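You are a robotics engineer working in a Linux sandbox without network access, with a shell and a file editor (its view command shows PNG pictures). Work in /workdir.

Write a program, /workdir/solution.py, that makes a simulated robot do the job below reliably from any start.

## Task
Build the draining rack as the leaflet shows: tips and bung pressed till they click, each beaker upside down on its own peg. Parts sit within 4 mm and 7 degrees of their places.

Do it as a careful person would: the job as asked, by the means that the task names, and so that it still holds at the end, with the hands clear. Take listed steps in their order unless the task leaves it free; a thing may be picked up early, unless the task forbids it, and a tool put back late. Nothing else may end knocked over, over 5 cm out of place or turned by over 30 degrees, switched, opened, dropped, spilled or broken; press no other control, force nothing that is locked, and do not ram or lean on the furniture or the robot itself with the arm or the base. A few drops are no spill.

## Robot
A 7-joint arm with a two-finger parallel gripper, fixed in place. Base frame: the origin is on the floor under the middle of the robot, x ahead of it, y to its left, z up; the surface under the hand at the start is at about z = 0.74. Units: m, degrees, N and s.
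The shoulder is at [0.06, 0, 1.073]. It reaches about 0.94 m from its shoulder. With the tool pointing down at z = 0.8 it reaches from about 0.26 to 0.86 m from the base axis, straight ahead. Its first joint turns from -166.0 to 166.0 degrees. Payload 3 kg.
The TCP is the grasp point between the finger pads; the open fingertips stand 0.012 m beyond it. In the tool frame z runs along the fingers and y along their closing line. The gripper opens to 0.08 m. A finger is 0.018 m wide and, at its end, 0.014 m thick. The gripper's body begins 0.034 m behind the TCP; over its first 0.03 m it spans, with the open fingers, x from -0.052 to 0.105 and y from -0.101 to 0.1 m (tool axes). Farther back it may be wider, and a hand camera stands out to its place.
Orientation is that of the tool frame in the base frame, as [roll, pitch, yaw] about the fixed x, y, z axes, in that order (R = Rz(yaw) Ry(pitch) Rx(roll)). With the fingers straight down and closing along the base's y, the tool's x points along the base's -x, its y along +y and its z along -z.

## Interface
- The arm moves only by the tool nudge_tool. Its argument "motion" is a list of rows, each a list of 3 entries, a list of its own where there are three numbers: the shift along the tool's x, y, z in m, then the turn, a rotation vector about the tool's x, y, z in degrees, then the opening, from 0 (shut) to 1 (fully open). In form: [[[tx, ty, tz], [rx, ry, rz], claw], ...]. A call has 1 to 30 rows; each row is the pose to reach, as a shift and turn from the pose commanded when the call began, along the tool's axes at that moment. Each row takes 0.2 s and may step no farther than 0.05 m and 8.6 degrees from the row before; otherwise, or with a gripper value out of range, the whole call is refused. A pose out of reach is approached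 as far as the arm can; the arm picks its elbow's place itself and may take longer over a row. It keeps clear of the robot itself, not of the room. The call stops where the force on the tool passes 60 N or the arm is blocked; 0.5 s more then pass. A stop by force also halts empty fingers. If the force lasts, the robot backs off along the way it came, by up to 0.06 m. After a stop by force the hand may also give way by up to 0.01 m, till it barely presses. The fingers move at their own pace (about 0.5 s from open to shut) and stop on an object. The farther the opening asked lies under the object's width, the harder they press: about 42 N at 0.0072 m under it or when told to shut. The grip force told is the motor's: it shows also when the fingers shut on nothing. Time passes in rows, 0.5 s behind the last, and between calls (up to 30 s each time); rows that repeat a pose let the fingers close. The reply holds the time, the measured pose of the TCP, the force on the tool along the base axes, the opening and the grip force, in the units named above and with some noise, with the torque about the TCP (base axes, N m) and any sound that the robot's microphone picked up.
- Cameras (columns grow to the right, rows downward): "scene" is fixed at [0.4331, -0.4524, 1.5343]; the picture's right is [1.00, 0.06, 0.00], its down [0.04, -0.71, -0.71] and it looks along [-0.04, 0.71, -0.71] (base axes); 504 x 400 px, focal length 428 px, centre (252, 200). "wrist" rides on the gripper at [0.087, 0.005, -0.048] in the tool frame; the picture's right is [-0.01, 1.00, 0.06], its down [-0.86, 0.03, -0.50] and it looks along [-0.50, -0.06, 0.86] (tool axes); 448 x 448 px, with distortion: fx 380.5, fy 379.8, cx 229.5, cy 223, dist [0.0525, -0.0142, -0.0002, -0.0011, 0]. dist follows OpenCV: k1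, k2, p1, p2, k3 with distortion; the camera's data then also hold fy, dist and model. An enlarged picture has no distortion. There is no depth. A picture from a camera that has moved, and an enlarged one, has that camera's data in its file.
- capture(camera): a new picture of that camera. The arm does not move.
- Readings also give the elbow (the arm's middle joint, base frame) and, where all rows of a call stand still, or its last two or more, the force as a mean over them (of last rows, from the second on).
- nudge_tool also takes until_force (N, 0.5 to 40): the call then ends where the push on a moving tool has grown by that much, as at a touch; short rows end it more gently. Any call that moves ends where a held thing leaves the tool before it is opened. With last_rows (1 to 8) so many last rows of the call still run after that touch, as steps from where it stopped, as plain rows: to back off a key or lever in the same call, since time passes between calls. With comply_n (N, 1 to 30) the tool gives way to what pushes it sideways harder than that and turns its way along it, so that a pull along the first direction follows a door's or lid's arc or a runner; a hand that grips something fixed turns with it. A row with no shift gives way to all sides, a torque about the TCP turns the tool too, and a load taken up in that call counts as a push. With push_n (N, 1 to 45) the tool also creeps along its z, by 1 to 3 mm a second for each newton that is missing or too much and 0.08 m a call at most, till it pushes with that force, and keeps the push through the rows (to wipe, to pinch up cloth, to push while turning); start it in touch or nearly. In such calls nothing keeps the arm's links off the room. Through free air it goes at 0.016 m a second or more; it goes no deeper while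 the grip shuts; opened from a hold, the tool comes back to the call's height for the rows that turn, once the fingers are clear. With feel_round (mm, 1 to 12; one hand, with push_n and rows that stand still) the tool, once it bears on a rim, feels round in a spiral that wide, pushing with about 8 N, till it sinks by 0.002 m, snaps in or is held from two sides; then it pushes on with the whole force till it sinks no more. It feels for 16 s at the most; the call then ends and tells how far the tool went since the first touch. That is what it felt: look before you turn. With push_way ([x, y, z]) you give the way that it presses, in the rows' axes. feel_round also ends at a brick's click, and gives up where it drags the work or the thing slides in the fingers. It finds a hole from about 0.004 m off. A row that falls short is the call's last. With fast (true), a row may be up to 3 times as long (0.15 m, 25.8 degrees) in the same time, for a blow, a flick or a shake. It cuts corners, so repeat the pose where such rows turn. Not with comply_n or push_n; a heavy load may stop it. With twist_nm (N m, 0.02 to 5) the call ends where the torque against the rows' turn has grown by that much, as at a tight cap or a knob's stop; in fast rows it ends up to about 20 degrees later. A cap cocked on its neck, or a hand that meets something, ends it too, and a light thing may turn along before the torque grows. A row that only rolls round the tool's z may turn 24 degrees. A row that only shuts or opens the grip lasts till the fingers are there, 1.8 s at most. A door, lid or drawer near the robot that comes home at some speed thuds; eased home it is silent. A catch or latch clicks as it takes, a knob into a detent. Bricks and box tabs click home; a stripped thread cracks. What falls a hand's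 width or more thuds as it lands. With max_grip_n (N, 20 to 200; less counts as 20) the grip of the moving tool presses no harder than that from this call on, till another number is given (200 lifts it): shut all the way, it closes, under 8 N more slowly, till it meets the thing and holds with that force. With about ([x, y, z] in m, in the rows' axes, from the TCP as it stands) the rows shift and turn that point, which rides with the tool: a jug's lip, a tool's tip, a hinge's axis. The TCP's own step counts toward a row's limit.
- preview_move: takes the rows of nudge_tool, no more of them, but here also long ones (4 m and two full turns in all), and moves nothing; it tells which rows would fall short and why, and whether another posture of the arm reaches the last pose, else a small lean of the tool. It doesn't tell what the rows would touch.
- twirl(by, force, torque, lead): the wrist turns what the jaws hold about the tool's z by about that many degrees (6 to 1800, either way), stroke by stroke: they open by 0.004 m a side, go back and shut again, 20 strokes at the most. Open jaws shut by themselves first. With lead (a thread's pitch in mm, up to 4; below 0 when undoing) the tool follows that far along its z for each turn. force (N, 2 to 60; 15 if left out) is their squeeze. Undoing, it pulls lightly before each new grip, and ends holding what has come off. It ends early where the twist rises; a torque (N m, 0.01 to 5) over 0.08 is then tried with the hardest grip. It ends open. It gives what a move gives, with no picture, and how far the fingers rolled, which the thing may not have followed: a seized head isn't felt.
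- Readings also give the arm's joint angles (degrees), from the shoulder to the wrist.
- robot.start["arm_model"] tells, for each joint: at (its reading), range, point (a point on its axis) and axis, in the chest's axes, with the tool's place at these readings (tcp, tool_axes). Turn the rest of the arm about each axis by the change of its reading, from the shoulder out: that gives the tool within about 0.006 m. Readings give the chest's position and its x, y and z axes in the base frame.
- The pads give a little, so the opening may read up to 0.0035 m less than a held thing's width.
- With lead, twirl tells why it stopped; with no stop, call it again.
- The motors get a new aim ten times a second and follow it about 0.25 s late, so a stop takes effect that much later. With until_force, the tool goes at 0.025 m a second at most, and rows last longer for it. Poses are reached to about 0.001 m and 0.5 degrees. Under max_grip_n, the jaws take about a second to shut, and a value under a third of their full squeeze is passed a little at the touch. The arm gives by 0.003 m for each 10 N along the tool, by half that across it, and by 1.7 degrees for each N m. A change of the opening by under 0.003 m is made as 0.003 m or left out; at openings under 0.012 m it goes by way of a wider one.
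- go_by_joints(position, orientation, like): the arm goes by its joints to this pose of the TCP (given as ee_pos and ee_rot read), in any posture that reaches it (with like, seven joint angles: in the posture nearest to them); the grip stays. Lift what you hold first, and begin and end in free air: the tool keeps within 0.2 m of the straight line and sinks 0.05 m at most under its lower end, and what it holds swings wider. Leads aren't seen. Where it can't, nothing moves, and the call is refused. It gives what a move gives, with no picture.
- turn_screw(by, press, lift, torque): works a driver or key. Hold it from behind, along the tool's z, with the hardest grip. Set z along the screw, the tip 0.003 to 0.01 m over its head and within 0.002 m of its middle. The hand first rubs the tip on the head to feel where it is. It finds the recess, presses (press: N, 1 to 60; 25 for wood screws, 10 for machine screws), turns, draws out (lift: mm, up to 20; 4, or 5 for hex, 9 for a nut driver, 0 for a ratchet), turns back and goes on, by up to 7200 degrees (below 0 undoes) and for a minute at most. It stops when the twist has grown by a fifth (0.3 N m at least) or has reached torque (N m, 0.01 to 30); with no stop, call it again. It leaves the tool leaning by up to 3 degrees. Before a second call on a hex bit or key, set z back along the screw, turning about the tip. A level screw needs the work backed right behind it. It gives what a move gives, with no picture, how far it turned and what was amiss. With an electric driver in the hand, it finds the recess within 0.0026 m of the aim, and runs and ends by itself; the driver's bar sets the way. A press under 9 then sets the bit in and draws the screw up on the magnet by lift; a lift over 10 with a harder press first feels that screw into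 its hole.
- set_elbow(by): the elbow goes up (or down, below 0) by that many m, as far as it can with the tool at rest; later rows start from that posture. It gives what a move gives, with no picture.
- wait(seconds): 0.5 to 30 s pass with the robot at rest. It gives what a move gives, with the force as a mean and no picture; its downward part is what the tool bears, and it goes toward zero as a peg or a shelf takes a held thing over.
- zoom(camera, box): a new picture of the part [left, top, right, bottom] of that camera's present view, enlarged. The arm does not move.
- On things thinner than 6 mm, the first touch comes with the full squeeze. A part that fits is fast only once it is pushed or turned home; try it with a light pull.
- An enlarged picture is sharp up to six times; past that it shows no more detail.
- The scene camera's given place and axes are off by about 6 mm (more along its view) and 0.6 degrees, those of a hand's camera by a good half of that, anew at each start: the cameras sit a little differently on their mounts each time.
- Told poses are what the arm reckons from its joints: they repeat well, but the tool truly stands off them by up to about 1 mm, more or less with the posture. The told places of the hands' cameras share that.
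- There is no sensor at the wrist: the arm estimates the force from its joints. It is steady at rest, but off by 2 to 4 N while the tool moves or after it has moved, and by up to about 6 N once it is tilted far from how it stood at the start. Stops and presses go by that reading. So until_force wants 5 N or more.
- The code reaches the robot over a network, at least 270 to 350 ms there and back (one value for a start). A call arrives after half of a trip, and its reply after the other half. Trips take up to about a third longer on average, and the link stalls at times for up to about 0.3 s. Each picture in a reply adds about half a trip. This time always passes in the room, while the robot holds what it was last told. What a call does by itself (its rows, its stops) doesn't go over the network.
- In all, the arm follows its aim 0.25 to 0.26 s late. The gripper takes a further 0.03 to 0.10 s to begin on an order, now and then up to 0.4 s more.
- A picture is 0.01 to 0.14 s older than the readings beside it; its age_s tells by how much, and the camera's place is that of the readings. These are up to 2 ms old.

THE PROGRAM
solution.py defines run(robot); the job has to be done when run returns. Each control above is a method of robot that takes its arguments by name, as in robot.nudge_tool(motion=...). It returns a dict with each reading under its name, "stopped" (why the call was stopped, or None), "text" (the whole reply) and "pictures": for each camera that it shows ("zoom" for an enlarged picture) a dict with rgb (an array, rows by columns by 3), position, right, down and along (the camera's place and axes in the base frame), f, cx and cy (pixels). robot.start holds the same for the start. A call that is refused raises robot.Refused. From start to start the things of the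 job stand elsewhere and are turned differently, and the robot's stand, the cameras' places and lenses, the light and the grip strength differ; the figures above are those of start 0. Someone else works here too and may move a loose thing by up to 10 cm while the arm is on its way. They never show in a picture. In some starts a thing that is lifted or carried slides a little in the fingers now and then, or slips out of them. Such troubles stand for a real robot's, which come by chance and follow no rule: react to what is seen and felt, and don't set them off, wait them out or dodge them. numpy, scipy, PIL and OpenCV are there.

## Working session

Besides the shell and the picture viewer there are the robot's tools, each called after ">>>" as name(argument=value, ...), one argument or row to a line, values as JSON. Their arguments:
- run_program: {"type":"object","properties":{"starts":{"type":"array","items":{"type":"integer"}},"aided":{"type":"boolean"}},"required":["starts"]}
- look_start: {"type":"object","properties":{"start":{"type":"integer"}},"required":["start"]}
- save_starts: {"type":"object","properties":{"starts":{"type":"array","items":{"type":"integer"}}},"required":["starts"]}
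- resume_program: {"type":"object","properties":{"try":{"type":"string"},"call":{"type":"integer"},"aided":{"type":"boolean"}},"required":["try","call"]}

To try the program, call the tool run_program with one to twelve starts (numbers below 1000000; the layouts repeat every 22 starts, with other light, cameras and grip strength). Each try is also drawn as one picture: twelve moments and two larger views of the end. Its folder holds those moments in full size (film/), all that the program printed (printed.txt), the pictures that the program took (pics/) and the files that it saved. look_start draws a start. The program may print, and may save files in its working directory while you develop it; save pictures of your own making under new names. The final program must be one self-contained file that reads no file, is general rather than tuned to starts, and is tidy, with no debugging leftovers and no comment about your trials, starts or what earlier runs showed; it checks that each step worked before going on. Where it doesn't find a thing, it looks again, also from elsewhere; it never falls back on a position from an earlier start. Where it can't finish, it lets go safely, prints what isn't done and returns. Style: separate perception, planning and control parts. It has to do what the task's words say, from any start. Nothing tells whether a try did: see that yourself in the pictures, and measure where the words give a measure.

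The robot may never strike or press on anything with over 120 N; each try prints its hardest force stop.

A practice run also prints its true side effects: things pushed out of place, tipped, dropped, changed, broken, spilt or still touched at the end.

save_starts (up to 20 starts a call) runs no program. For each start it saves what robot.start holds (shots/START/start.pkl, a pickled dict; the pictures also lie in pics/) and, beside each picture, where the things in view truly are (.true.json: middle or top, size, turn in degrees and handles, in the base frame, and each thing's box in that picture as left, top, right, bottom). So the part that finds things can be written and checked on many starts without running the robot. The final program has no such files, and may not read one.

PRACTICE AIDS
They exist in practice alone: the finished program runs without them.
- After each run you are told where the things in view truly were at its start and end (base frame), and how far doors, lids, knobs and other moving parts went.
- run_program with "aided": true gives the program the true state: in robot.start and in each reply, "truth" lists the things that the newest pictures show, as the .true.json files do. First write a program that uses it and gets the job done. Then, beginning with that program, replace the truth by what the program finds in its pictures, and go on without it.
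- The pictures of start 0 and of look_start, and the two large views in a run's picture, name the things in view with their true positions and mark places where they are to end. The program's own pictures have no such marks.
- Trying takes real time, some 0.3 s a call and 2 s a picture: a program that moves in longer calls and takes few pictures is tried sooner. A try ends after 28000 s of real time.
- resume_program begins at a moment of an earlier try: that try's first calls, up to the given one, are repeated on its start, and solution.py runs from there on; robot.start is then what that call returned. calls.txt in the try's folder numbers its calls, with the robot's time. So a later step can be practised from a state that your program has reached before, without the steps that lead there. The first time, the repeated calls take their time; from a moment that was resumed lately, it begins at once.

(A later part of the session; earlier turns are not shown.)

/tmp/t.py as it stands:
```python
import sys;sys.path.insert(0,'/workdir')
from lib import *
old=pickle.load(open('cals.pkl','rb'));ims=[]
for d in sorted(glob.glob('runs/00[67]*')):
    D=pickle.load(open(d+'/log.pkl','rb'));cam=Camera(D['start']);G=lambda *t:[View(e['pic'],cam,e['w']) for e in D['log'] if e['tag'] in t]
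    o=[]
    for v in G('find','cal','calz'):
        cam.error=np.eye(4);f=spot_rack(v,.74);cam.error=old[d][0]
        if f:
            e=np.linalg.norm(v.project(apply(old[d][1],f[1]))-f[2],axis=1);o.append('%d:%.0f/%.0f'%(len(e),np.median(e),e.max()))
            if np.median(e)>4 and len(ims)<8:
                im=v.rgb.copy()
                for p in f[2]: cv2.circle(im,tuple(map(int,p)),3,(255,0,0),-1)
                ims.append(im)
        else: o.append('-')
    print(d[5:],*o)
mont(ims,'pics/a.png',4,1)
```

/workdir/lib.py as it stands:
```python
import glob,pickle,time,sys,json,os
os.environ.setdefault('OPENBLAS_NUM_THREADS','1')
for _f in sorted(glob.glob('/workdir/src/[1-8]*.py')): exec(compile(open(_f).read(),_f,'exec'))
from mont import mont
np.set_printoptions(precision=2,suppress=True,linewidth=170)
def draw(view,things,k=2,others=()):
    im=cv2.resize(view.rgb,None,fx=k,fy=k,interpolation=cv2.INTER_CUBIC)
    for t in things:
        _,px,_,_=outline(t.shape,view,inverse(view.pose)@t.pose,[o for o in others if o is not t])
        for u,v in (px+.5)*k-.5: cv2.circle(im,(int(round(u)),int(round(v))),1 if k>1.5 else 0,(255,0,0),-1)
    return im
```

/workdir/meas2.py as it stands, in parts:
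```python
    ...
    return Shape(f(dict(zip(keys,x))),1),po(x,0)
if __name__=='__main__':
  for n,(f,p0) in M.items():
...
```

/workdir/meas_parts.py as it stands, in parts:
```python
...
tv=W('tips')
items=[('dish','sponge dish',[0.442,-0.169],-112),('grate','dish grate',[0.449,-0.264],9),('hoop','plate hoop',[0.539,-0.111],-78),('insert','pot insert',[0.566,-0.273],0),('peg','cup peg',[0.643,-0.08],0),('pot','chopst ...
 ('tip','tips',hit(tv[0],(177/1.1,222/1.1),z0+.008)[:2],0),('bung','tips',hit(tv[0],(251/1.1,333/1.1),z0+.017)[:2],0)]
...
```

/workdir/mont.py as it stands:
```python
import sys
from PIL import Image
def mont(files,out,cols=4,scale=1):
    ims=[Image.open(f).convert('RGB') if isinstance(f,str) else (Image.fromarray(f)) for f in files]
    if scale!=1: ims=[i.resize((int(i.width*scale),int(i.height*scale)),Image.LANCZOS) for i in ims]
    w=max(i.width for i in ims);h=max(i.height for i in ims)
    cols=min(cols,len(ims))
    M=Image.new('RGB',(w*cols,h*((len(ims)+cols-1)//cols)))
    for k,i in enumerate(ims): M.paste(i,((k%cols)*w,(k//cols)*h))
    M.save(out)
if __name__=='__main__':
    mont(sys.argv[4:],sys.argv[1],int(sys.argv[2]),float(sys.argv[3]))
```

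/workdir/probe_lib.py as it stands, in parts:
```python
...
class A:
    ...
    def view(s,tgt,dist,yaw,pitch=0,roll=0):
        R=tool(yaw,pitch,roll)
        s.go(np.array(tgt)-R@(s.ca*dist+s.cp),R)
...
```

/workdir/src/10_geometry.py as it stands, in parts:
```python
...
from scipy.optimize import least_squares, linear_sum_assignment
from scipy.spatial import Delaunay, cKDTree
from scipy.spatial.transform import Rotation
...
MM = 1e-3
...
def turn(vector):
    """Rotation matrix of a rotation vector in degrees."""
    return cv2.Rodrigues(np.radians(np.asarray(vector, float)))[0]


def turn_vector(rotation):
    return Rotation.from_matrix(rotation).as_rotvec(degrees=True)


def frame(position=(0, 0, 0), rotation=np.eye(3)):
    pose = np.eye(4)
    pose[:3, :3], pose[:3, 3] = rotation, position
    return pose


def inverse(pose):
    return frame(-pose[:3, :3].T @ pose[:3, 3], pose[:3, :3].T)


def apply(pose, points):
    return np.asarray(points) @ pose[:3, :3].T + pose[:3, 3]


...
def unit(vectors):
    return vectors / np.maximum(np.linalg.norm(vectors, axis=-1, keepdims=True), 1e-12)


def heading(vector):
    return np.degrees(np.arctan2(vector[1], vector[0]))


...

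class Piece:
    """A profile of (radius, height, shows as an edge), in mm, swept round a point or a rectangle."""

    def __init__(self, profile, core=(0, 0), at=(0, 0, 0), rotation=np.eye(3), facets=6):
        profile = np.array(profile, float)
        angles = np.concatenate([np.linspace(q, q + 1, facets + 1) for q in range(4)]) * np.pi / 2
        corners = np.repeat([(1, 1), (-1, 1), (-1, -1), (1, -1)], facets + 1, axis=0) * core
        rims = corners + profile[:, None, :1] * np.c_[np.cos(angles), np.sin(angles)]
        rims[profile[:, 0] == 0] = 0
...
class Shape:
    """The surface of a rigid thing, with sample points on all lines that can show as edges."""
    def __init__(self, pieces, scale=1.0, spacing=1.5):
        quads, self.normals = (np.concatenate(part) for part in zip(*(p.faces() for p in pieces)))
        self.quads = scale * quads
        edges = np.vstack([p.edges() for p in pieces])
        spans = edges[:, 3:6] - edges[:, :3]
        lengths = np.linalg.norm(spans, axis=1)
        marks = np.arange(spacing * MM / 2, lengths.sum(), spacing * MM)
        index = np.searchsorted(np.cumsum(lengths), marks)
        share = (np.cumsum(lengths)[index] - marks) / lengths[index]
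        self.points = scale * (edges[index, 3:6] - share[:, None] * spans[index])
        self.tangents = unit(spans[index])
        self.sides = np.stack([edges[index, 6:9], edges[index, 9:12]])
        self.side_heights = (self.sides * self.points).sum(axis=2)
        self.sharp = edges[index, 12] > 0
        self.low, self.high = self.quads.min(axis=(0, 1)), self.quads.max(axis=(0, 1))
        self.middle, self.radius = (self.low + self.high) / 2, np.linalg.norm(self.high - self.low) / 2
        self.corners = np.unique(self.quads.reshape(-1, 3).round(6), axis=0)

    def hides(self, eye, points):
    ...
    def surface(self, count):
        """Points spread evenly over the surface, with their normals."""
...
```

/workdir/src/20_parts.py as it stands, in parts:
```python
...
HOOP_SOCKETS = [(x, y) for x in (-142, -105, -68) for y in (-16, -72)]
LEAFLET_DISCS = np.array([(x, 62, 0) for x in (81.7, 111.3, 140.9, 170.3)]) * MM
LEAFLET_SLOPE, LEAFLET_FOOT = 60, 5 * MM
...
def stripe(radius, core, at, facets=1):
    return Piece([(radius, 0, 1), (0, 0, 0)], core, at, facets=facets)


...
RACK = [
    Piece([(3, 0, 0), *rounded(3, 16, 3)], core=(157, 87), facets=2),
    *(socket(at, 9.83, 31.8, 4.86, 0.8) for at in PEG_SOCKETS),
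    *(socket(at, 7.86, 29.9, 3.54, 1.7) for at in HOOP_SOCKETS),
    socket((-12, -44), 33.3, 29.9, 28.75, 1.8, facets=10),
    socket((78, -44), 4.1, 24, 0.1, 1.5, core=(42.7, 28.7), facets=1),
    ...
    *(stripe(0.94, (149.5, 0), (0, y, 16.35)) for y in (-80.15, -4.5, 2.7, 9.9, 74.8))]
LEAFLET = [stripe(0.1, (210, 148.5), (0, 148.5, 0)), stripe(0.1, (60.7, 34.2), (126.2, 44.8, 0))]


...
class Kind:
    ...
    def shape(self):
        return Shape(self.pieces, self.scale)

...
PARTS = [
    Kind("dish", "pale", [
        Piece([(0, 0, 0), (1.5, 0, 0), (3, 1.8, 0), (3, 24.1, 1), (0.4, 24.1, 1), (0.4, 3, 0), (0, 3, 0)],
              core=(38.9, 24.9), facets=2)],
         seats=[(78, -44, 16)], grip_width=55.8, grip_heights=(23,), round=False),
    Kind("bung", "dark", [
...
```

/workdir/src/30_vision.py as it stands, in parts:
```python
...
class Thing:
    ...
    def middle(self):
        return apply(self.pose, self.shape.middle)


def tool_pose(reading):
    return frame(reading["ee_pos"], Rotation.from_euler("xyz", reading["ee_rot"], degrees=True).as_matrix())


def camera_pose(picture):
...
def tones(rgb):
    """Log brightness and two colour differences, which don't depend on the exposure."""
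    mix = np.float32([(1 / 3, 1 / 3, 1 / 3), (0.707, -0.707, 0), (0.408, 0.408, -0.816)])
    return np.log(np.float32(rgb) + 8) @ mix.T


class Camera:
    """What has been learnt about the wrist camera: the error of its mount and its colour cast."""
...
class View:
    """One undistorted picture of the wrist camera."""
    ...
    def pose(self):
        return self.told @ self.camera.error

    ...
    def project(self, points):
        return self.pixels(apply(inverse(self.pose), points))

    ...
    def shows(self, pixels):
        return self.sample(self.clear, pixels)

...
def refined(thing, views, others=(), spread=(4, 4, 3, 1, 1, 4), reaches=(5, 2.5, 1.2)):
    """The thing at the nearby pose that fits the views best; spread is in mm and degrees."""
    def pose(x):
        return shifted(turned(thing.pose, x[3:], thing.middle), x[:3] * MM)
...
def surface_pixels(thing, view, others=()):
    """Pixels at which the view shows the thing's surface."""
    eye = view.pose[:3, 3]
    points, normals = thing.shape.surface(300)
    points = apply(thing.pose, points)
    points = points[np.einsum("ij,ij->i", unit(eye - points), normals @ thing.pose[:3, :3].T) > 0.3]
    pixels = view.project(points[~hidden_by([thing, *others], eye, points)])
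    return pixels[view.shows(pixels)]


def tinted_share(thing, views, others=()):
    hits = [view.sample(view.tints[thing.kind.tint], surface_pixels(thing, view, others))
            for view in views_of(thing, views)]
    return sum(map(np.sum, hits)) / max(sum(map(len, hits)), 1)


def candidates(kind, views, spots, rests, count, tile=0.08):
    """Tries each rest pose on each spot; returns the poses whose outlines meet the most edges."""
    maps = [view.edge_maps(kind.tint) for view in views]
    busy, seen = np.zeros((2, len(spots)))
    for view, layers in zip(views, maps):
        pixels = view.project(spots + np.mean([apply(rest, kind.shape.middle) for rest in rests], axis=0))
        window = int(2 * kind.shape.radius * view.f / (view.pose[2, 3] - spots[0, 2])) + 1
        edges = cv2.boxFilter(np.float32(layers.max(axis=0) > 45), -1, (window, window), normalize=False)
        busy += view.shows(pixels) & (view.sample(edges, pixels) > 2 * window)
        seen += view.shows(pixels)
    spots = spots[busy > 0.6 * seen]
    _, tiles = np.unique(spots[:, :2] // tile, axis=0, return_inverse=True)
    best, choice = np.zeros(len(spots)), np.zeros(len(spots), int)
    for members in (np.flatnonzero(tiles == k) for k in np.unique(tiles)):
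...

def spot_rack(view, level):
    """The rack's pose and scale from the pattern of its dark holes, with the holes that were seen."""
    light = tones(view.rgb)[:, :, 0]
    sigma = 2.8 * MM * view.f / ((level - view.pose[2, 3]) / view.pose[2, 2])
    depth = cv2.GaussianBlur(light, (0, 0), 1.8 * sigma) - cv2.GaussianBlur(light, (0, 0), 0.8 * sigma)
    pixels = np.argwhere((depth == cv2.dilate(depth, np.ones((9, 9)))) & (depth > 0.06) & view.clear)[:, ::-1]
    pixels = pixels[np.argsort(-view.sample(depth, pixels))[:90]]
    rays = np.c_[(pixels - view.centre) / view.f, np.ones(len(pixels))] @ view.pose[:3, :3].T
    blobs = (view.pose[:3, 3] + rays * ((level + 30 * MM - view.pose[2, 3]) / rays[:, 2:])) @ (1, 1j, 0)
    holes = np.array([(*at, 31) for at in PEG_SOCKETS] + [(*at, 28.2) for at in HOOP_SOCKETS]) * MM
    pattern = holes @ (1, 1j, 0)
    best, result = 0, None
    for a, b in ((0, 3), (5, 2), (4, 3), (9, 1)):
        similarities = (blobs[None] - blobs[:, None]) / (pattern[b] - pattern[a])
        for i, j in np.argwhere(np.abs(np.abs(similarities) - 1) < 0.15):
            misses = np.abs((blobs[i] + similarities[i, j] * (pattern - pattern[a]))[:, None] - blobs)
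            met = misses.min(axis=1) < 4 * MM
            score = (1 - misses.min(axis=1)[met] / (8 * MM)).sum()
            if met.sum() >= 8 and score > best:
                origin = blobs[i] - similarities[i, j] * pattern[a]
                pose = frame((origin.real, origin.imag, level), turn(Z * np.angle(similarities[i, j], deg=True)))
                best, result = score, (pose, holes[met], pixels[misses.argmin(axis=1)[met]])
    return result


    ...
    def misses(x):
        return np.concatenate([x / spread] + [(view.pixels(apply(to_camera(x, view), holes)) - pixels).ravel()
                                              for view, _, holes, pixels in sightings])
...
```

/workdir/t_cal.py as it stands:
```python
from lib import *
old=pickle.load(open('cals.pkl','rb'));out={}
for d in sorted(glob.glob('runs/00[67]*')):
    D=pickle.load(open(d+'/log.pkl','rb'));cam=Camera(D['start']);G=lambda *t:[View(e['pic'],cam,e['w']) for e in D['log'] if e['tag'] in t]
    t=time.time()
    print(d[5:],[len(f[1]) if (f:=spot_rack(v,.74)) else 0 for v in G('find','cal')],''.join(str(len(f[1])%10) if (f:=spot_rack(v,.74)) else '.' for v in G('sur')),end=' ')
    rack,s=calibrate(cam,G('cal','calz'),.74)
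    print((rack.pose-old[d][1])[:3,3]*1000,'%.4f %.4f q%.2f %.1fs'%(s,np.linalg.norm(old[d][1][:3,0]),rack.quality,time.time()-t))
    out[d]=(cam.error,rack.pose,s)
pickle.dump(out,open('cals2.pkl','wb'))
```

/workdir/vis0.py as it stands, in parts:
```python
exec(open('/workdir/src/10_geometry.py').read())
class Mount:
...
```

View /workdir/pics/a.png

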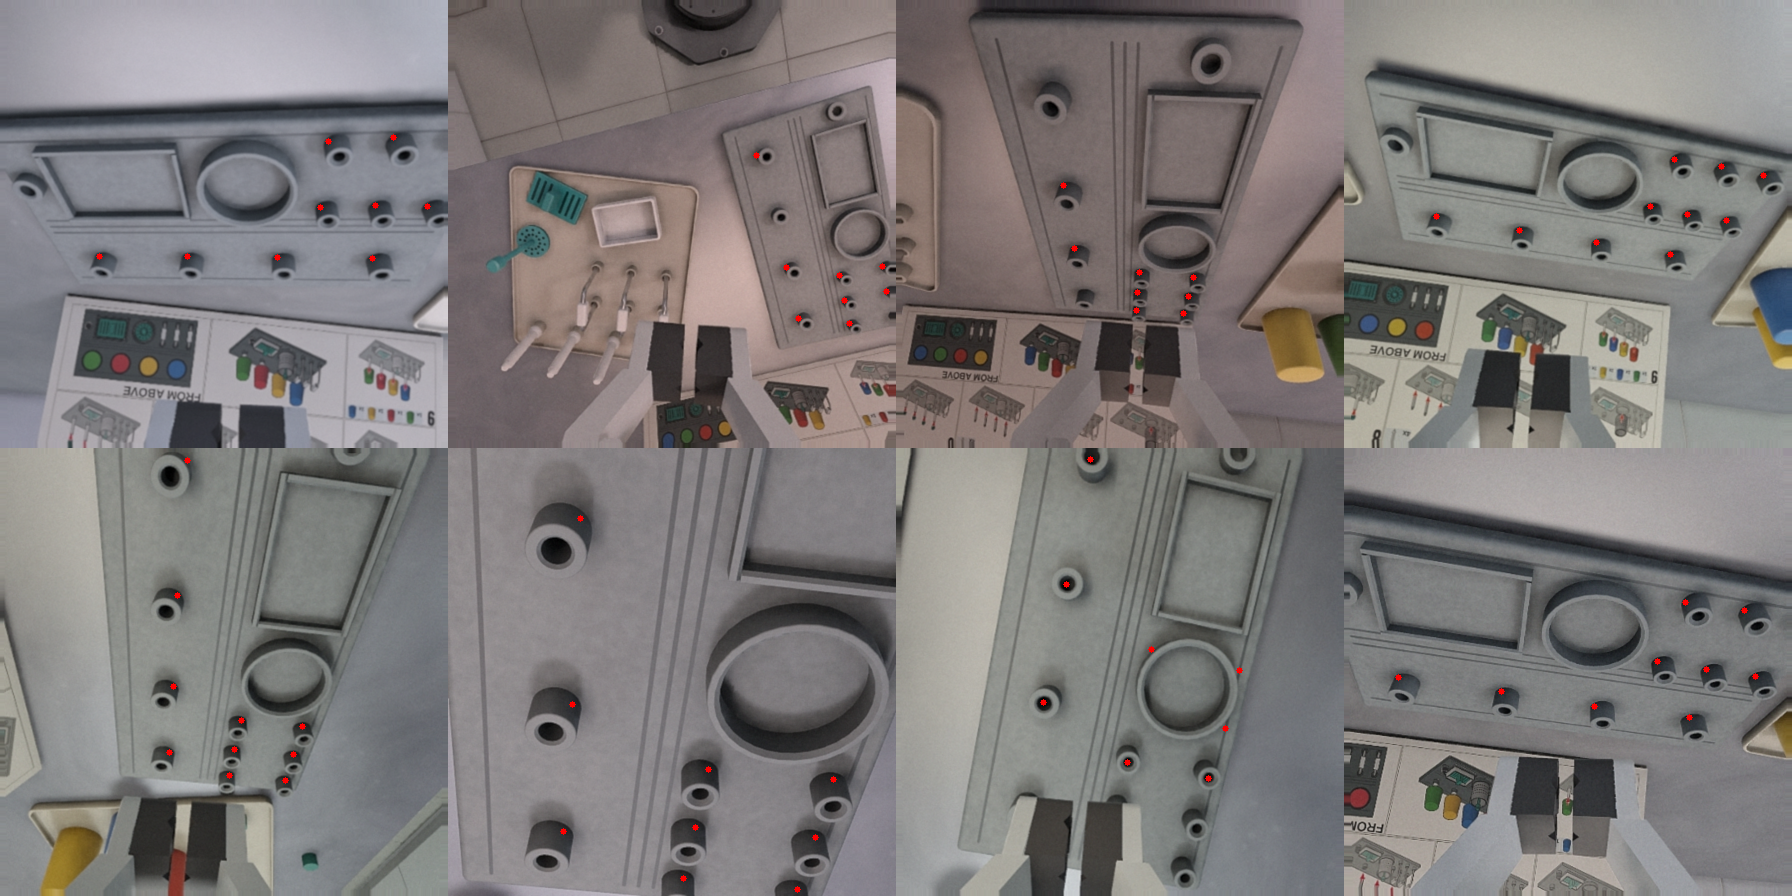

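```bash
cd /workdir && python3 - <<'E'
s=open('src/30_vision.py').read()
a=s.index('    light = tones(view.rgb)[:, :, 0]\n');b=s.index('    holes = np.array([(*at, 31)')
s=s[:a]+'''    eye, way = view.pose[:3, 3], view.pose[:3, 2]
    plane = grid(eye + way * (level + 30 * MM - eye[2]) / way[2], 0.35, MM)
    pixels = np.float32(view.project(plane))
    light = cv2.GaussianBlur(cv2.remap(tones(view.rgb)[:, :, 0], pixels, None, cv2.INTER_LINEAR), (0, 0), 0.7)
    ring = np.uint8(np.abs(np.linalg.norm(grid(np.zeros(3), 7, 1), axis=2) - 6.7) < 0.5)
    depth = cv2.GaussianBlur(cv2.erode(light, ring) - light, (0, 0), 1.0) * view.shows(pixels)
    peaks = (depth == cv2.dilate(depth, np.ones((13, 13)))) & (depth > 0.06)
    darkest = np.argsort(-depth[peaks])[:70]
    blobs, pixels = plane[peaks][darkest] @ (1, 1j, 0), pixels[peaks][darkest]
'''+s[b:]
s=s.replace("(*at, 28.2)","(*at, 29)")
open('src/30_vision.py','w').write(s)
s=open('src/10_geometry.py').read()
s=s.replace('''class Piece:''','''def grid(centre, reach, step):
    """A level square of points round the centre."""
    x, y = np.meshgrid(*[np.arange(-reach, reach + step / 2, step)] * 2)
    return np.dstack([x, y, 0 * x]) + centre


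class Piece:''')
open('src/10_geometry.py','w').write(s)
E
sed -i "s/G('find','cal','calz')/G('find','cal')/; s/^mont/if ims: mont/" /tmp/t.py; python3 /tmp/t.py; python3 t_cal.py
```

```text
006_start0 - - 10:1/1 10:1/1 8:2/3 9:18/21 9:1/2 10:1/1 -
006_start13 - - 8:1/1 - 8:2/3 9:1/2 10:1/2 9:1/3 10:2/3
007_start1 - - 10:0/1 10:1/1 8:2/3 10:15/17 10:1/1 10:0/1 -
007_start10 - - 10:0/1 10:1/1 - 9:1/2 - 10:1/2 -
007_start11 - - 10:1/1 10:0/1 8:2/3 10:2/3 8:1/3 9:1/2 8:1/3
007_start12 - 9:10/12 10:1/1 10:0/1 - 10:16/19 - 10:1/1 -
007_start14 - 10:0/1 10:1/2 8:1/1 - 10:1/1 9:0/2 10:1/4 -
007_start2 - - - - - 9:15/30 8:20/29 8:1/3 -
007_start3 10:0/1 8:2/3 - 10:0/1 - - 10:1/1 -
007_start5 - 10:1/1 9:1/2 10:0/1 - 9:1/3 - 10:1/1 -
007_start6 - 10:1/1 9:1/2 - - 8:1/2 8:1/4 -
007_start7 - 10:0/1 8:1/2 10:0/1 8:2/3 - 10:1/1 -
007_start8 - 10:1/1 8:0/1 10:1/1 - 10:1/2 - 10:1/1 -
007_start9 - 9:10/13 10:0/1 10:0/1 - 8:15/25 10:1/1 -
006_start0 [0, 0, 10, 10, 8, 9, 9, 10, 0] ...09.......... [ 0. -0.  0.] 0.9964 0.9965 q0.72 2.0s
006_start13 [0, 0, 8, 0, 8, 9, 10, 9, 10] ....0.....99... [ 0.01  0.   -0.01] 1.0346 1.0344 q0.65 1.9s
007_start1 [0, 0, 10, 10, 8, 10, 10, 10, 0] ...08....809... [-0.    0.   -0.02] 0.9592 0.9593 q0.66 1.9s
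007_start10 [0, 0, 10, 10, 0, 9, 0, 10, 0] ............... [ 0.   -0.   -0.01] 1.0305 1.0303 q0.79 1.7s
007_start11 [0, 0, 10, 10, 8, 10, 8, 9, 8] ..090......... [ 0.    0.   -0.01] 0.9367 0.9366 q0.75 1.8s
007_start12 [0, 9, 10, 10, 0, 10, 0, 10, 0] ...88....809... [ -1.58  -2.94 -12.63] 0.9741 0.9740 q0.50 1.8s
007_start14 [0, 10, 10, 8, 0, 10, 9, 10, 0] ..9.......88... [ 0. -0.  0.] 1.0326 1.0327 q0.80 1.9s
007_start2 [0, 0, 0, 0, 0, 9, 8, 8, 0] ....8.....88... [-5.84 -3.82  9.34] 0.9096 0.9965 q0.26 1.9s
007_start3 [10, 8, 0, 10, 0, 0, 10, 0] ...09.......... [-0.    0.01 -0.  ] 0.9356 0.9357 q0.78 1.6s
007_start5 [0, 10, 9, 10, 0, 9, 0, 10, 0] ...8......0.... [-0. -0. -0.] 0.9951 0.9952 q0.72 1.7s
007_start6 [0, 10, 9, 0, 0, 8, 8, 0] ....9.......... [-0.   -0.    0.01] 0.9599 0.9600 q0.75 1.5s
007_start7 [0, 10, 8, 10, 8, 0, 10, 0] ...09.......... [-0.    0.   -0.01] 0.9546 0.9547 q0.83 1.6s
007_start8 [0, 10, 8, 10, 0, 10, 0, 10, 0] .........809... [0.   0.   0.05] 0.9434 0.9436 q0.73 1.8s
007_start9 [0, 9, 10, 10, 0, 8, 10, 0] ...09.......... [ -3.13  -3.73 -18.35] 1.0620 1.0303 q0.43 1.7s
```

```bash
cd /workdir && cat > /tmp/t2.py <<'E'
import sys;sys.path.insert(0,'/workdir')
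from lib import *
old=pickle.load(open('cals.pkl','rb'));ims=[]
for d,k in (('007_start12',1),('007_start12',5),('007_start2',3),('007_start2',1)):
    d='runs/'+d
    D=pickle.load(open(d+'/log.pkl','rb'));cam=Camera(D['start']);G=lambda *t:[View(e['pic'],cam,e['w']) for e in D['log'] if e['tag'] in t]
    view=G('find','cal')[k]
    plane=grid(np.r_[old[d][1][:2,3],.77],.2,MM);pixels=np.float32(view.project(plane))
    light = cv2.GaussianBlur(cv2.remap(tones(view.rgb)[:, :, 0], pixels, None, cv2.INTER_LINEAR), (0, 0), 0.7)
    ring = np.uint8(np.abs(np.linalg.norm(grid(np.zeros(3), 7, 1), axis=2) - 6.7) < 0.5)
    depth = cv2.GaussianBlur(cv2.erode(light, ring) - light, (0, 0), 1.0) * view.shows(pixels)
    ims+=[cv2.remap(view.rgb,pixels,None,1),np.uint8(np.clip(depth*700,0,255))]
mont(ims,'pics/a.png',4,1)
E
python3 /tmp/t2.py
```

```text
(no output)
```

View /workdir/pics/a.png

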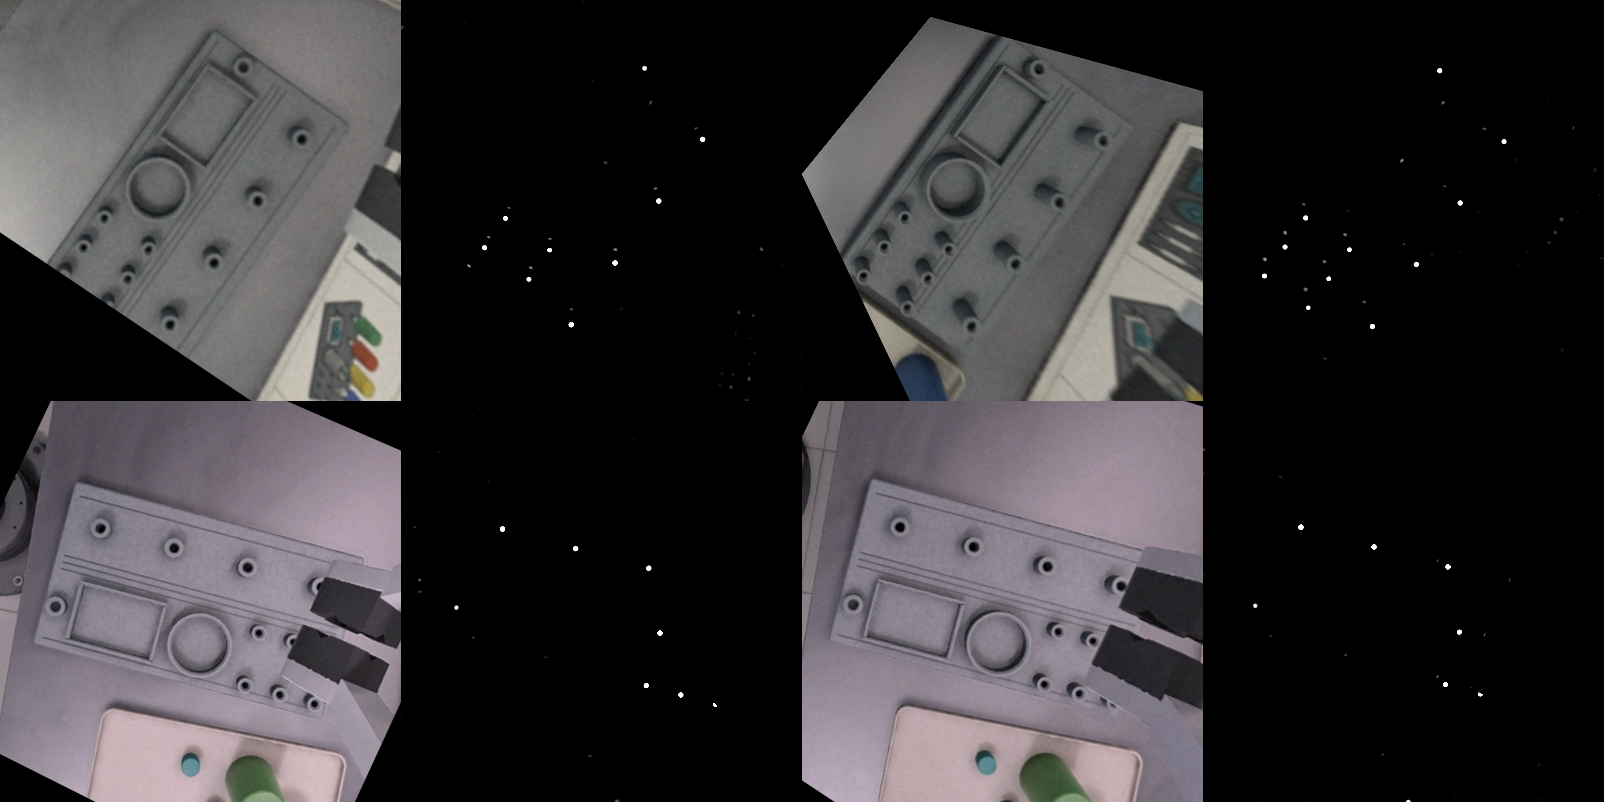

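```bash
cd /workdir && python3 - <<'E'
s=open('src/30_vision.py').read()
s=s.replace("(depth > 0.06)","(depth > 0.17)").replace("[:70]","[:40]")
s=s.replace('''    blobs, pixels = plane[peaks][darkest] @ (1, 1j, 0), pixels[peaks][darkest]
''','''    blobs, pixels, depth = (layer[peaks][darkest] for layer in (plane @ (1, 1j, 0), pixels, depth))
''')
s=s.replace("for at in HOOP_SOCKETS]) * MM","for at in HOOP_SOCKETS] + [(143, -44, 24)]) * MM")
s=s.replace("for a, b in ((0, 3), (5, 2), (4, 3), (9, 1)):","for a, b in ((0, 3), (1, 3), (5, 2), (9, 1), (9, 0), (4, 1)):")
s=s.replace("score = (1 - misses.min(axis=1)[met] / (8 * MM)).sum()","score = depth[misses.argmin(axis=1)[met]].sum()").replace("met.sum() >= 8","met.sum() >= 7")
open('src/30_vision.py','w').write(s)
E
sed -i "s/G('find','cal')/G('find','cal','calz')/" /tmp/t.py; python3 /tmp/t.py; python3 t_cal.py
```

```text
006_start0 - - 10:1/1 11:1/1 - 8:2/3 - 8:1/1 - 9:1/2 - 11:1/1 - - -
006_start13 - 8:2/3 9:1/1 7:1/2 7:2/5 8:2/3 - 10:1/2 8:1/1 11:1/2 - 9:1/3 - 10:2/3 -
007_start1 - - 11:0/2 11:1/1 8:2/3 8:2/3 - 10:1/2 - 10:1/1 7:1/3 11:0/1 - - -
007_start10 - - 11:0/2 10:1/1 - - - 9:1/2 - 7:2/2 - 11:1/2 - - -
007_start11 - - 11:1/1 11:1/1 - 8:2/3 - 10:2/3 - 8:1/3 - 9:1/2 - 8:1/3 -
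007_start12 - 9:0/1 10:1/1 11:0/1 7:1/1 7:3/3 - 10:1/2 - - - 11:1/1 - - -
007_start14 - 11:0/1 11:1/2 9:1/1 - 7:1/3 - 11:1/2 9:2/4 9:0/2 - 10:1/4 - 7:1/2 -
007_start2 - 7:1/1 - 8:1/1 - 7:2/3 - 10:1/2 7:1/3 - - 8:1/3 - - -
007_start3 11:0/1 8:2/3 - 11:0/1 8:1/2 7:2/3 - 7:1/1 - 11:1/1 - - -
007_start5 - 11:1/1 9:1/2 11:1/1 - 7:3/3 - 9:1/3 - 7:1/2 - 11:1/1 - - -
007_start6 - 11:1/2 10:1/2 7:1/1 - 7:1/4 - 8:1/2 - 7:0/2 - 7:1/3 -
007_start7 - 11:0/1 8:1/2 11:0/1 9:1/2 8:2/3 - - - 11:1/1 - - -
007_start8 - 11:1/1 8:0/1 11:1/1 9:1/5 7:2/3 - 10:1/2 - 7:1/3 - 11:1/2 - - -
007_start9 - 9:1/2 11:1/1 11:0/1 9:1/3 7:2/3 - 7:1/2 - 11:1/1 - - -
006_start0 [0, 0, 10, 11, 8, 8, 9, 11, 0] ...19.......... [ 0. -0.  0.] 0.9964 0.9965 q0.72 2.1s
006_start13 [0, 8, 9, 7, 8, 10, 11, 9, 10] ..8.1.....99... [ 0.01  0.   -0.01] 1.0346 1.0344 q0.65 2.0s
007_start1 [0, 0, 11, 11, 8, 10, 10, 11, 0] ...78....810... [-0.    0.   -0.02] 0.9592 0.9593 q0.66 1.9s
007_start10 [0, 0, 11, 10, 0, 9, 7, 11, 0] ..........7.... [ 0.   -0.   -0.01] 1.0305 1.0303 q0.79 1.8s
007_start11 [0, 0, 11, 11, 8, 10, 8, 9, 8] ..190......... [ 0.    0.   -0.01] 0.9367 0.9366 q0.75 1.9s
007_start12 [0, 9, 10, 11, 7, 10, 0, 11, 0] ...98....800... [-0.    0.01 -0.  ] 0.9739 0.9740 q0.70 1.9s
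007_start14 [0, 11, 11, 9, 7, 11, 9, 10, 7] ..078.....88... [ 0. -0.  0.] 1.0326 1.0327 q0.80 2.1s
007_start2 [0, 7, 0, 8, 7, 10, 0, 8, 0] ..8.......88... [-0.   -0.    0.02] 0.9959 0.9965 q0.80 2.1s
007_start3 [11, 8, 0, 11, 7, 7, 11, 0] ..8197......... [-0.    0.01 -0.  ] 0.9356 0.9357 q0.78 1.8s
007_start5 [0, 11, 9, 11, 7, 9, 7, 11, 0] ...97.....1.... [-0. -0. -0.] 0.9951 0.9952 q0.72 2.0s
007_start6 [0, 11, 10, 7, 7, 8, 7, 7] ..8.0.....77... [-0.   -0.    0.01] 0.9599 0.9600 q0.75 1.8s
007_start7 [0, 11, 8, 11, 8, 0, 11, 0] ..810.......... [-0.    0.   -0.01] 0.9546 0.9547 q0.83 1.9s
007_start8 [0, 11, 8, 11, 7, 10, 7, 11, 0] ....7....809... [0.   0.   0.05] 0.9434 0.9436 q0.73 2.1s
007_start9 [0, 9, 11, 11, 7, 7, 11, 0] ..8197......... [ 0.   -0.   -0.03] 1.0303 1.0303 q0.75 1.9s
```

```bash
cd /workdir && python3 - <<'E'
s=open('src/10_geometry.py').read()
s=s.replace("from scipy.spatial import Delaunay, cKDTree","from scipy.spatial import ConvexHull, Delaunay, cKDTree")
s=s.replace('''        self.corners = np.unique(self.quads.reshape(-1, 3).round(6), axis=0)
''','''        self.skin, self.skin_normals = self.surface(300)

    @cached_property
    def hull(self):
        return ConvexHull(self.quads.reshape(-1, 3))

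    def encloses(self, points, margin=0.0):
        """Which of the points lie within the convex hull."""
        return np.all(points @ self.hull.equations[:, :3].T + self.hull.equations[:, 3] < margin, axis=1)
''')
open('src/10_geometry.py','w').write(s)
s=open('src/20_parts.py').read()
s=s.replace('''LEAFLET = [stripe(0.1, (210, 148.5), (0, 148.5, 0)), stripe(0.1, (60.7, 34.2), (126.2, 44.8, 0))]
''','''PANEL = [stripe(0.1, (60.7, 34.2), (0, 44.8, 0.05)), *(stripe(8.5, (0, 0), (*at, 0.1), 4) for at in PANEL_DISCS)]
LEAFLET = [stripe(0.1, (210, 148.5), (-126.2, 148.5, 0)), *PANEL]
''').replace('''LEAFLET_DISCS = np.array([(x, 62, 0) for x in (81.7, 111.3, 140.9, 170.3)]) * MM''','''PANEL_DISCS = [(x, 62) for x in (-44.4, -14.8, 14.8, 44.4)]''')
open('src/20_parts.py','w').write(s)
s=open('src/30_vision.py').read()
s=s.replace('''    points, normals = thing.shape.surface(300)
    points = apply(thing.pose, points)
    points = points[np.einsum("ij,ij->i", unit(eye - points), normals @ thing.pose[:3, :3].T) > 0.3]
''','''    points, normals = apply(thing.pose, thing.shape.skin), thing.shape.skin_normals @ thing.pose[:3, :3].T
    points = points[np.einsum("ij,ij->i", unit(eye - points), normals) > 0.3]
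''')
a=s.index("def candidates(");b=s.index("def spot_rack")
s=s[:a]+s[a:b].replace("def candidates(kind, views","def candidates(shape, tint, views").replace("kind.shape","shape").replace("kind.tint","tint")+s[b:]
s=s.replace('''        return apply(self.pose, self.shape.middle)
''','''        return apply(self.pose, self.shape.middle)

    def overlaps(self, other):
        return np.linalg.norm(self.middle - other.middle) < self.shape.radius + other.shape.radius and any(
            a.shape.encloses(apply(inverse(a.pose) @ b.pose, b.shape.skin), 0.5 * MM).mean() > 0.25
            for a, b in ((self, other), (other, self)))
''')
s+='''

def find_leaflet(views, spots, facing):
    """The leaflet, found by its plan of the finished rack; it faces roughly the given heading."""
    rests = [frame(Z * LEAFLET_FOOT, turn(Z * (facing + 90 + yaw)) @ turn(X * LEAFLET_SLOPE))
             for yaw in range(-72, 73, 8)]
    panel, sheet = Shape(PANEL), Shape(LEAFLET, spacing=3)
    found = [refined(Thing(panel, pose), views, spread=(4, 4, 1, 0.3, 0.3, 5))
             for pose in candidates(panel, "vivid", views, spots, rests, 8)]
    found = [refined(Thing(sheet, thing.pose), views, spread=(3, 3, 1, 0.5, 0.5, 2), reaches=(8, 4, 2))
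             for thing in found]
    return max(found, key=lambda thing: thing.quality, default=None)
'''
open('src/30_vision.py','w').write(s)
E
cat > t_det.py <<'E'
from lib import *
cal=pickle.load(open('cals2.pkl','rb'))
NM=dict(dish='sponge dish',bung='bung',grate='grate',hoop='hoop',pot='chopstick',insert='insert',peg='cup peg',tip='tip',beaker='beaker')
def load(d):
    D=pickle.load(open(d+'/log.pkl','rb'));cam=Camera(D['start']);cam.error,P,s=cal[d]
    V=[View(e['pic'],cam,e['w']) for e in D['log'] if e['tag'] in('sur',)]
    cam.cast=np.median([np.median(tones(v.rgb)[v.clear],axis=0)[1:] for v in V],axis=0)
    return D,V,Thing(Shape(RACK,s,2.5),P),s
if __name__=='__main__':
  for d in sys.argv[1:]:
    D,V,rack,s=load(d);lev=rack.pose[2,3]
    sp=grid(rack.pose[:3,3],.62,.004).reshape(-1,3);r=np.hypot(sp[:,0]-.06,sp[:,1]);sp=sp[(r>.3)&(r<.96)]
    t=time.time();L=find_leaflet(V,sp,heading([.06,0,0]-rack.pose[:3,3]));print(d,'leaflet %.2f %.1fs'%(L.quality,time.time()-t),L.pose[:3,3])
    sp=sp[~rack.shape.encloses(apply(inverse(rack.pose),sp+Z*.008))]
    l=apply(inverse(L.pose),sp);sp=sp[~((l[:,0]>L.shape.low[0])&(l[:,0]<L.shape.high[0])&(l[:,1]>0))]
    for k in PARTS:
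        k=replace(k,scale=s);t=time.time()
        rests=[frame(Z*.002,turn(Z*y)@turn(X*l)) for y in ([0] if k.round else range(0,180,9)) for l in ((-6,0,6) if k.name=='hoop' else (0,))]
        C=candidates(k.shape,k.tint,V,sp,rests,len(k.seats)*2+3);t1=time.time()
        T=[refined(Thing(k.shape,p,k),V,[L,rack],spread=(4,4,2,4,4,5) if k.name=='hoop' else (4,4,2,1,1,5)) for p in C]
        T.sort(key=lambda t:-t.quality);A=[]
        for x in T:
            if not any(x.overlaps(a) for a in A): A.append(x)
        tr=[np.array(x['centre']) for x in D['start']['truth'] if NM[k.name] in x['name']]
        print('  %-6s %.1f+%.1fs'%(k.name,t1-t,time.time()-t1),*[('| ' if i==len(k.seats) else '')+'%.2f/%.2f(%d)'%(a.quality,tinted_share(a,V),min([np.linalg.norm(a.middle-c)*1000 for c in tr],default=-1)) for i,a in enumerate(A[:len(k.seats)+2])])
E
python3 t_det.py runs/006_start0 runs/006_start13 > /tmp/o1 & python3 t_det.py runs/007_start{7,12} >/tmp/o2; wait; cat /tmp/o1 /tmp/o2
```

```text
runs/006_start0 leaflet 0.82 2.7s [0.63 0.36 0.74]
  dish   3.0+0.1s 0.57/0.96(2) | 0.33/0.96(815) 0.17/0.29(95)
  bung   0.3+0.1s 0.62/0.96(-1) | 0.48/0.16(-1) 0.22/0.59(-1)
  grate  1.0+0.1s 0.73/0.99(1) | 0.15/0.56(108)
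  hoop   8.5+0.1s 0.54/1.00(0) 0.48/1.00(1) 0.48/1.00(1) | 0.46/1.00(784) 0.40/1.00(844)
  pot    0.5+0.1s 0.56/0.99(1) | 0.31/0.26(218) 0.25/0.07(90)
  insert 0.3+0.1s 0.65/0.97(1) | 0.22/0.88(91)
  peg    0.5+0.2s 0.61/1.00(1) 0.53/0.99(1) 0.47/1.00(1) 0.47/1.00(1) | 0.38/0.90(289) 0.22/0.96(49)
  tip    0.2+0.1s 0.79/0.91(-1) 0.77/0.90(-1) 0.74/0.86(-1) 0.74/0.80(-1) | 0.33/1.00(-1) 0.27/0.98(-1)
  beaker 0.3+0.2s 0.81/1.00(2) 0.70/1.00(0) 0.66/0.95(0) 0.56/0.72(1) | 0.20/0.88(729)
runs/006_start13 leaflet 0.58 3.1s [0.78 0.37 0.75]
  dish   3.5+0.2s 0.45/0.98(4) | 0.25/0.95(182) 0.24/0.92(66)
  bung   0.3+0.1s 0.29/0.84(-1) | 0.28/0.09(-1) 0.25/0.19(-1)
  grate  1.0+0.2s 0.47/0.85(4)
  hoop   10.2+0.2s 0.36/1.00(3) 0.33/1.00(852) 0.30/0.52(629) | 0.30/1.00(1) 0.29/1.00(3)
  pot    0.5+0.1s 0.39/1.00(2) | 0.22/0.20(155) 0.21/0.27(100)
  insert 0.3+0.1s 0.35/0.89(4) | 0.18/0.87(77)
  peg    0.5+0.2s 0.34/0.98(3) 0.34/1.00(1) 0.31/1.00(3) 0.30/0.99(3) | 0.27/0.55(867) 0.23/0.88(114)
  tip    0.2+0.1s 0.28/0.76(-1) 0.27/0.72(-1) 0.27/1.00(-1) 0.26/0.66(-1) | 0.25/0.69(-1) 0.24/0.94(-1)
  beaker 0.3+0.2s 0.48/0.92(2) 0.37/0.77(3) 0.36/0.96(2) 0.35/0.96(3) | 0.16/0.70(639)
runs/007_start7 leaflet 0.93 3.1s [0.72 0.1  0.76]
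  dish   3.1+0.1s 0.77/0.95(1) | 0.37/1.00(895) 0.31/0.29(113)
  bung   0.3+0.1s 0.82/0.97(-1) | 0.63/0.10(-1) 0.26/0.87(-1)
  grate  0.9+0.1s 0.84/1.00(1) | 0.16/0.56(155)
  hoop   8.9+0.1s 0.55/1.00(1) 0.55/1.00(0) 0.53/1.00(0) | 0.44/1.00(885) 0.30/1.00(886)
  pot    0.5+0.1s 0.65/1.00(0) | 0.28/0.10(267) 0.24/0.34(320)
  insert 0.3+0.1s 0.70/0.97(0) | 0.23/0.99(139)
  peg    0.5+0.2s 0.59/1.00(0) 0.56/0.95(0) 0.53/1.00(0) 0.52/0.99(0) | 0.49/0.95(515) 0.26/0.88(420)
  tip    0.2+0.1s 0.82/0.95(-1) 0.82/0.91(-1) 0.82/0.95(-1) 0.80/0.92(-1) | 0.31/1.00(-1) 0.28/0.99(-1)
  beaker 0.3+0.2s 0.86/1.00(1) 0.79/0.98(1) 0.78/1.00(1) 0.76/1.00(0) | 0.25/0.82(696)
runs/007_start12 leaflet 0.87 3.3s [0.69 0.37 0.75]
  dish   3.3+0.2s 0.59/1.00(1) | 0.17/0.33(166)
  bung   0.3+0.1s 0.78/0.92(-1) | 0.39/0.33(-1) 0.26/0.63(-1)
  grate  1.0+0.1s 0.71/0.98(1)
  hoop   9.5+0.1s 0.80/1.00(582) 0.47/1.00(0) 0.46/1.00(1) | 0.45/1.00(0) 0.26/1.00(617)
  pot    0.5+0.1s 0.49/1.00(2) | 0.30/0.16(198) 0.29/0.12(124)
  insert 0.3+0.1s 0.64/0.96(1) | 0.22/0.83(90)
  peg    0.5+0.2s 0.62/1.00(1) 0.61/1.00(1) 0.59/0.91(1) 0.56/1.00(1) | 0.28/0.34(513) 0.25/0.96(65)
  tip    0.2+0.1s 0.76/0.94(-1) 0.70/0.96(-1) 0.70/0.95(-1) 0.70/0.93(-1) | 0.33/1.00(-1) 0.32/0.92(-1)
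  beaker 0.3+0.2s 0.83/1.00(2) 0.75/0.94(2) 0.71/0.99(2) 0.66/0.96(1) | 0.19/0.79(697)/workdir/src/30_vision.py:272: RuntimeWarning: Mean of empty slice.
  total += (layers[layer[:, None], rows, columns] * shown).mean(axis=0) / 100
numpy/_core/_methods.py:136: RuntimeWarning: invalid value encountered in divide
  ret = um.true_divide(
/workdir/src/30_vision.py:273: RuntimeWarning: Mean of empty slice.
  weight += shown.mean(axis=0)
/workdir/src/30_vision.py:272: RuntimeWarning: Mean of empty slice.
  total += (layers[layer[:, None], rows, columns] * shown).mean(axis=0) / 100
numpy/_core/_methods.py:136: RuntimeWarning: invalid value encountered in divide
  ret = um.true_divide(
/workdir/src/30_vision.py:273: RuntimeWarning: Mean of empty slice.
  weight += shown.mean(axis=0)
```

```bash
cd /workdir && cat > /tmp/t3.py <<'E'
import sys;sys.path.insert(0,'/workdir')
from t_det import *
for d in sorted(cal):
    D=pickle.load(open(d+'/log.pkl','rb'));t=[t for t in D['start']['truth'] if t['name']=='rack base'][0]
    p=D['start']['pictures']['wrist']
    print(d[5:],cal[d][0][:3,3]*1000,turn_vector(cal[d][0][:3,:3]),(cal[d][1][:3,3]-np.r_[t['centre'][:2],t['foot_top_z'][0]])*1000,p['dist'],p.get('model'),p['f'],p['fy'])
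d='runs/006_start13';D,V,rack,s=load(d);cam=V[0].camera;ims=[]
for e in D['log']:
    if 'pic' in e:
        v=View(e['pic'],cam,e['w'])
        x,q,n=fit(rack.shape,[v],lambda x,v:frame(x[:3]*MM,turn(x[3:]))@inverse(v.pose)@rack.pose,[3,3,3,.01,.01,.5],(5,2.5,1.2))
        _,q0,_=fit(rack.shape,[v],lambda x,v:inverse(v.pose)@rack.pose,[3],(1.2,))
        if n>200: print(e['tag'],x,'%.2f %.2f'%(q0,q),n)
        if e['tag']=='cal': ims.append(draw(v,[rack],1.4))
mont(ims,'pics/a.png',3,1)
E
python3 /tmp/t3.py
```

```text
006_start0 [-2.64  0.02  7.97] [ 0.31  0.08 -0.17] [-0.11  0.65 -0.68] [ 0.05 -0.01 -0.   -0.    0.  ] radial 380.5 379.8
006_start13 [-0.57  0.91 -2.34] [-0.05 -0.99  0.37] [-0.45  0.52 -0.34] [ 0.06 -0.02  0.    0.    0.  ] radial 331.4 330.9
007_start1 [-4.37  1.48 -1.4 ] [ 0.06 -0.08  0.23] [-0.42 -0.02 -1.22] [ 0.04  0.   -0.    0.    0.  ] radial 352.1 351.7
007_start10 [0.27 1.15 4.24] [-0.22  0.16 -0.2 ] [0.12 0.41 0.18] [ 0.07 -0.01  0.   -0.    0.  ] radial 395.8 394.9
007_start11 [-0.27  1.07 -2.24] [ 0.03  0.03 -0.28] [ 0.09 -0.54 -0.16] [-0.    0.02 -0.   -0.    0.  ] radial 388.6 389.2
007_start12 [-3.66 -1.31 -4.33] [-0.01 -0.37 -0.08] [0.6  1.1  0.78] [ 0.03 -0.03  0.    0.    0.  ] radial 362.3 361.9
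007_start14 [-1.24  1.4   0.25] [0.05 0.11 0.24] [ 0.1   0.05 -0.08] [ 0.05 -0.02  0.    0.    0.  ] radial 359.6 358.7
007_start2 [-0.53  0.35  0.87] [-0.04  0.03 -0.27] [-0.09  0.45  0.08] [ 0.01 -0.01 -0.   -0.    0.  ] radial 399.2 398.4
007_start3 [0.07 3.05 8.48] [-0.21  0.4   0.09] [-0.5  -0.52  0.05] [ 0.03 -0.02 -0.    0.    0.  ] radial 335.6 334.4
007_start5 [-1.59  1.5   3.75] [ 0.24  0.17 -0.24] [1.07 0.3  0.5 ] [ 0.03 -0.    0.   -0.    0.  ] radial 383.6 383.4
007_start6 [-2.07  1.16 -2.59] [0.4  0.24 0.31] [ 0.1  -0.01  0.73] [ 0. -0. -0. -0.  0.] radial 417.0 417.3
007_start7 [ 0.88 -0.54 -1.43] [ 0.02 -0.03 -0.25] [0.12 0.48 0.28] [ 0. -0. -0. -0.  0.] radial 341.7 341.6
007_start8 [-3.37 -1.28  0.7 ] [-0.25 -0.16 -0.16] [0.9  0.64 0.54] [-0.    0.02  0.    0.    0.  ] radial 365.6 365.6
007_start9 [-2.02 -2.81 -4.12] [-0.08  0.09  0.41] [0.54 1.02 0.06] [ 0.01 -0.01  0.    0.    0.  ] radial 330.7 330.6
find [ 0.38  2.85  1.85 -0.   -0.    0.  ] 0.39 0.61 1982
find [-0.64 -1.43 -0.67  0.   -0.    0.01] 0.48 0.60 2214
cal [ 0.37  0.27 -0.17 -0.    0.   -0.18] 0.64 0.66 2059
calz [ 0.33  0.03  0.15 -0.   -0.   -0.19] 0.71 0.85 1835
cal [0.97 0.08 0.11 0.   0.   0.08] 0.60 0.74 2122
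calz [0.87 0.02 0.4  0.   0.   0.05] 0.59 0.84 1016
cal [-0.4  -0.03  0.11 -0.    0.    0.19] 0.66 0.70 2171
calz [-0.47 -0.1   0.33 -0.    0.01  0.21] 0.51 0.84 1659
cal [ 0.38  0.09 -0.33 -0.   -0.    0.05] 0.65 0.68 2010
calz [ 0.36  0.05 -0.29 -0.   -0.    0.03] 0.74 0.81 1049
cal [-0.11 -0.03 -0.1   0.   -0.    0.07] 0.72 0.73 1994
calz [-0.06 -0.03 -0.25 -0.   -0.    0.04] 0.83 0.85 1301
cal [ 0.96  0.09 -0.3   0.   -0.01 -0.1 ] 0.66 0.75 2046
calz [ 1.28  0.05 -0.08 -0.   -0.   -0.07] 0.61 0.87 718
fing [ 1.18 -0.04 -0.46 -0.   -0.   -0.22] 0.27 0.82 242
sur [-0.87  3.27  2.09  0.   -0.    0.  ] 0.35 0.64 1984
sur [-1.84  0.18 -0.32  0.   -0.   -0.04] 0.45 0.69 1289
sur [-0.94 -3.31 -2.25  0.   -0.    0.  ] 0.38 0.59 2219
sur [ 0.85 -4.76 -3.    0.    0.    0.09] 0.29 0.56 577
sur [ 3.34 -3.99 -2.39  0.   -0.    0.01] 0.31 0.65 1136
sur [ 2.78 -1.26 -1.47  0.    0.    0.03] 0.34 0.65 1818
sur [3.03 1.07 0.21 0.   0.   0.01] 0.29 0.68 1768
sur [ 4.39  3.24  1.47 -0.    0.   -0.01] 0.29 0.75 600
```

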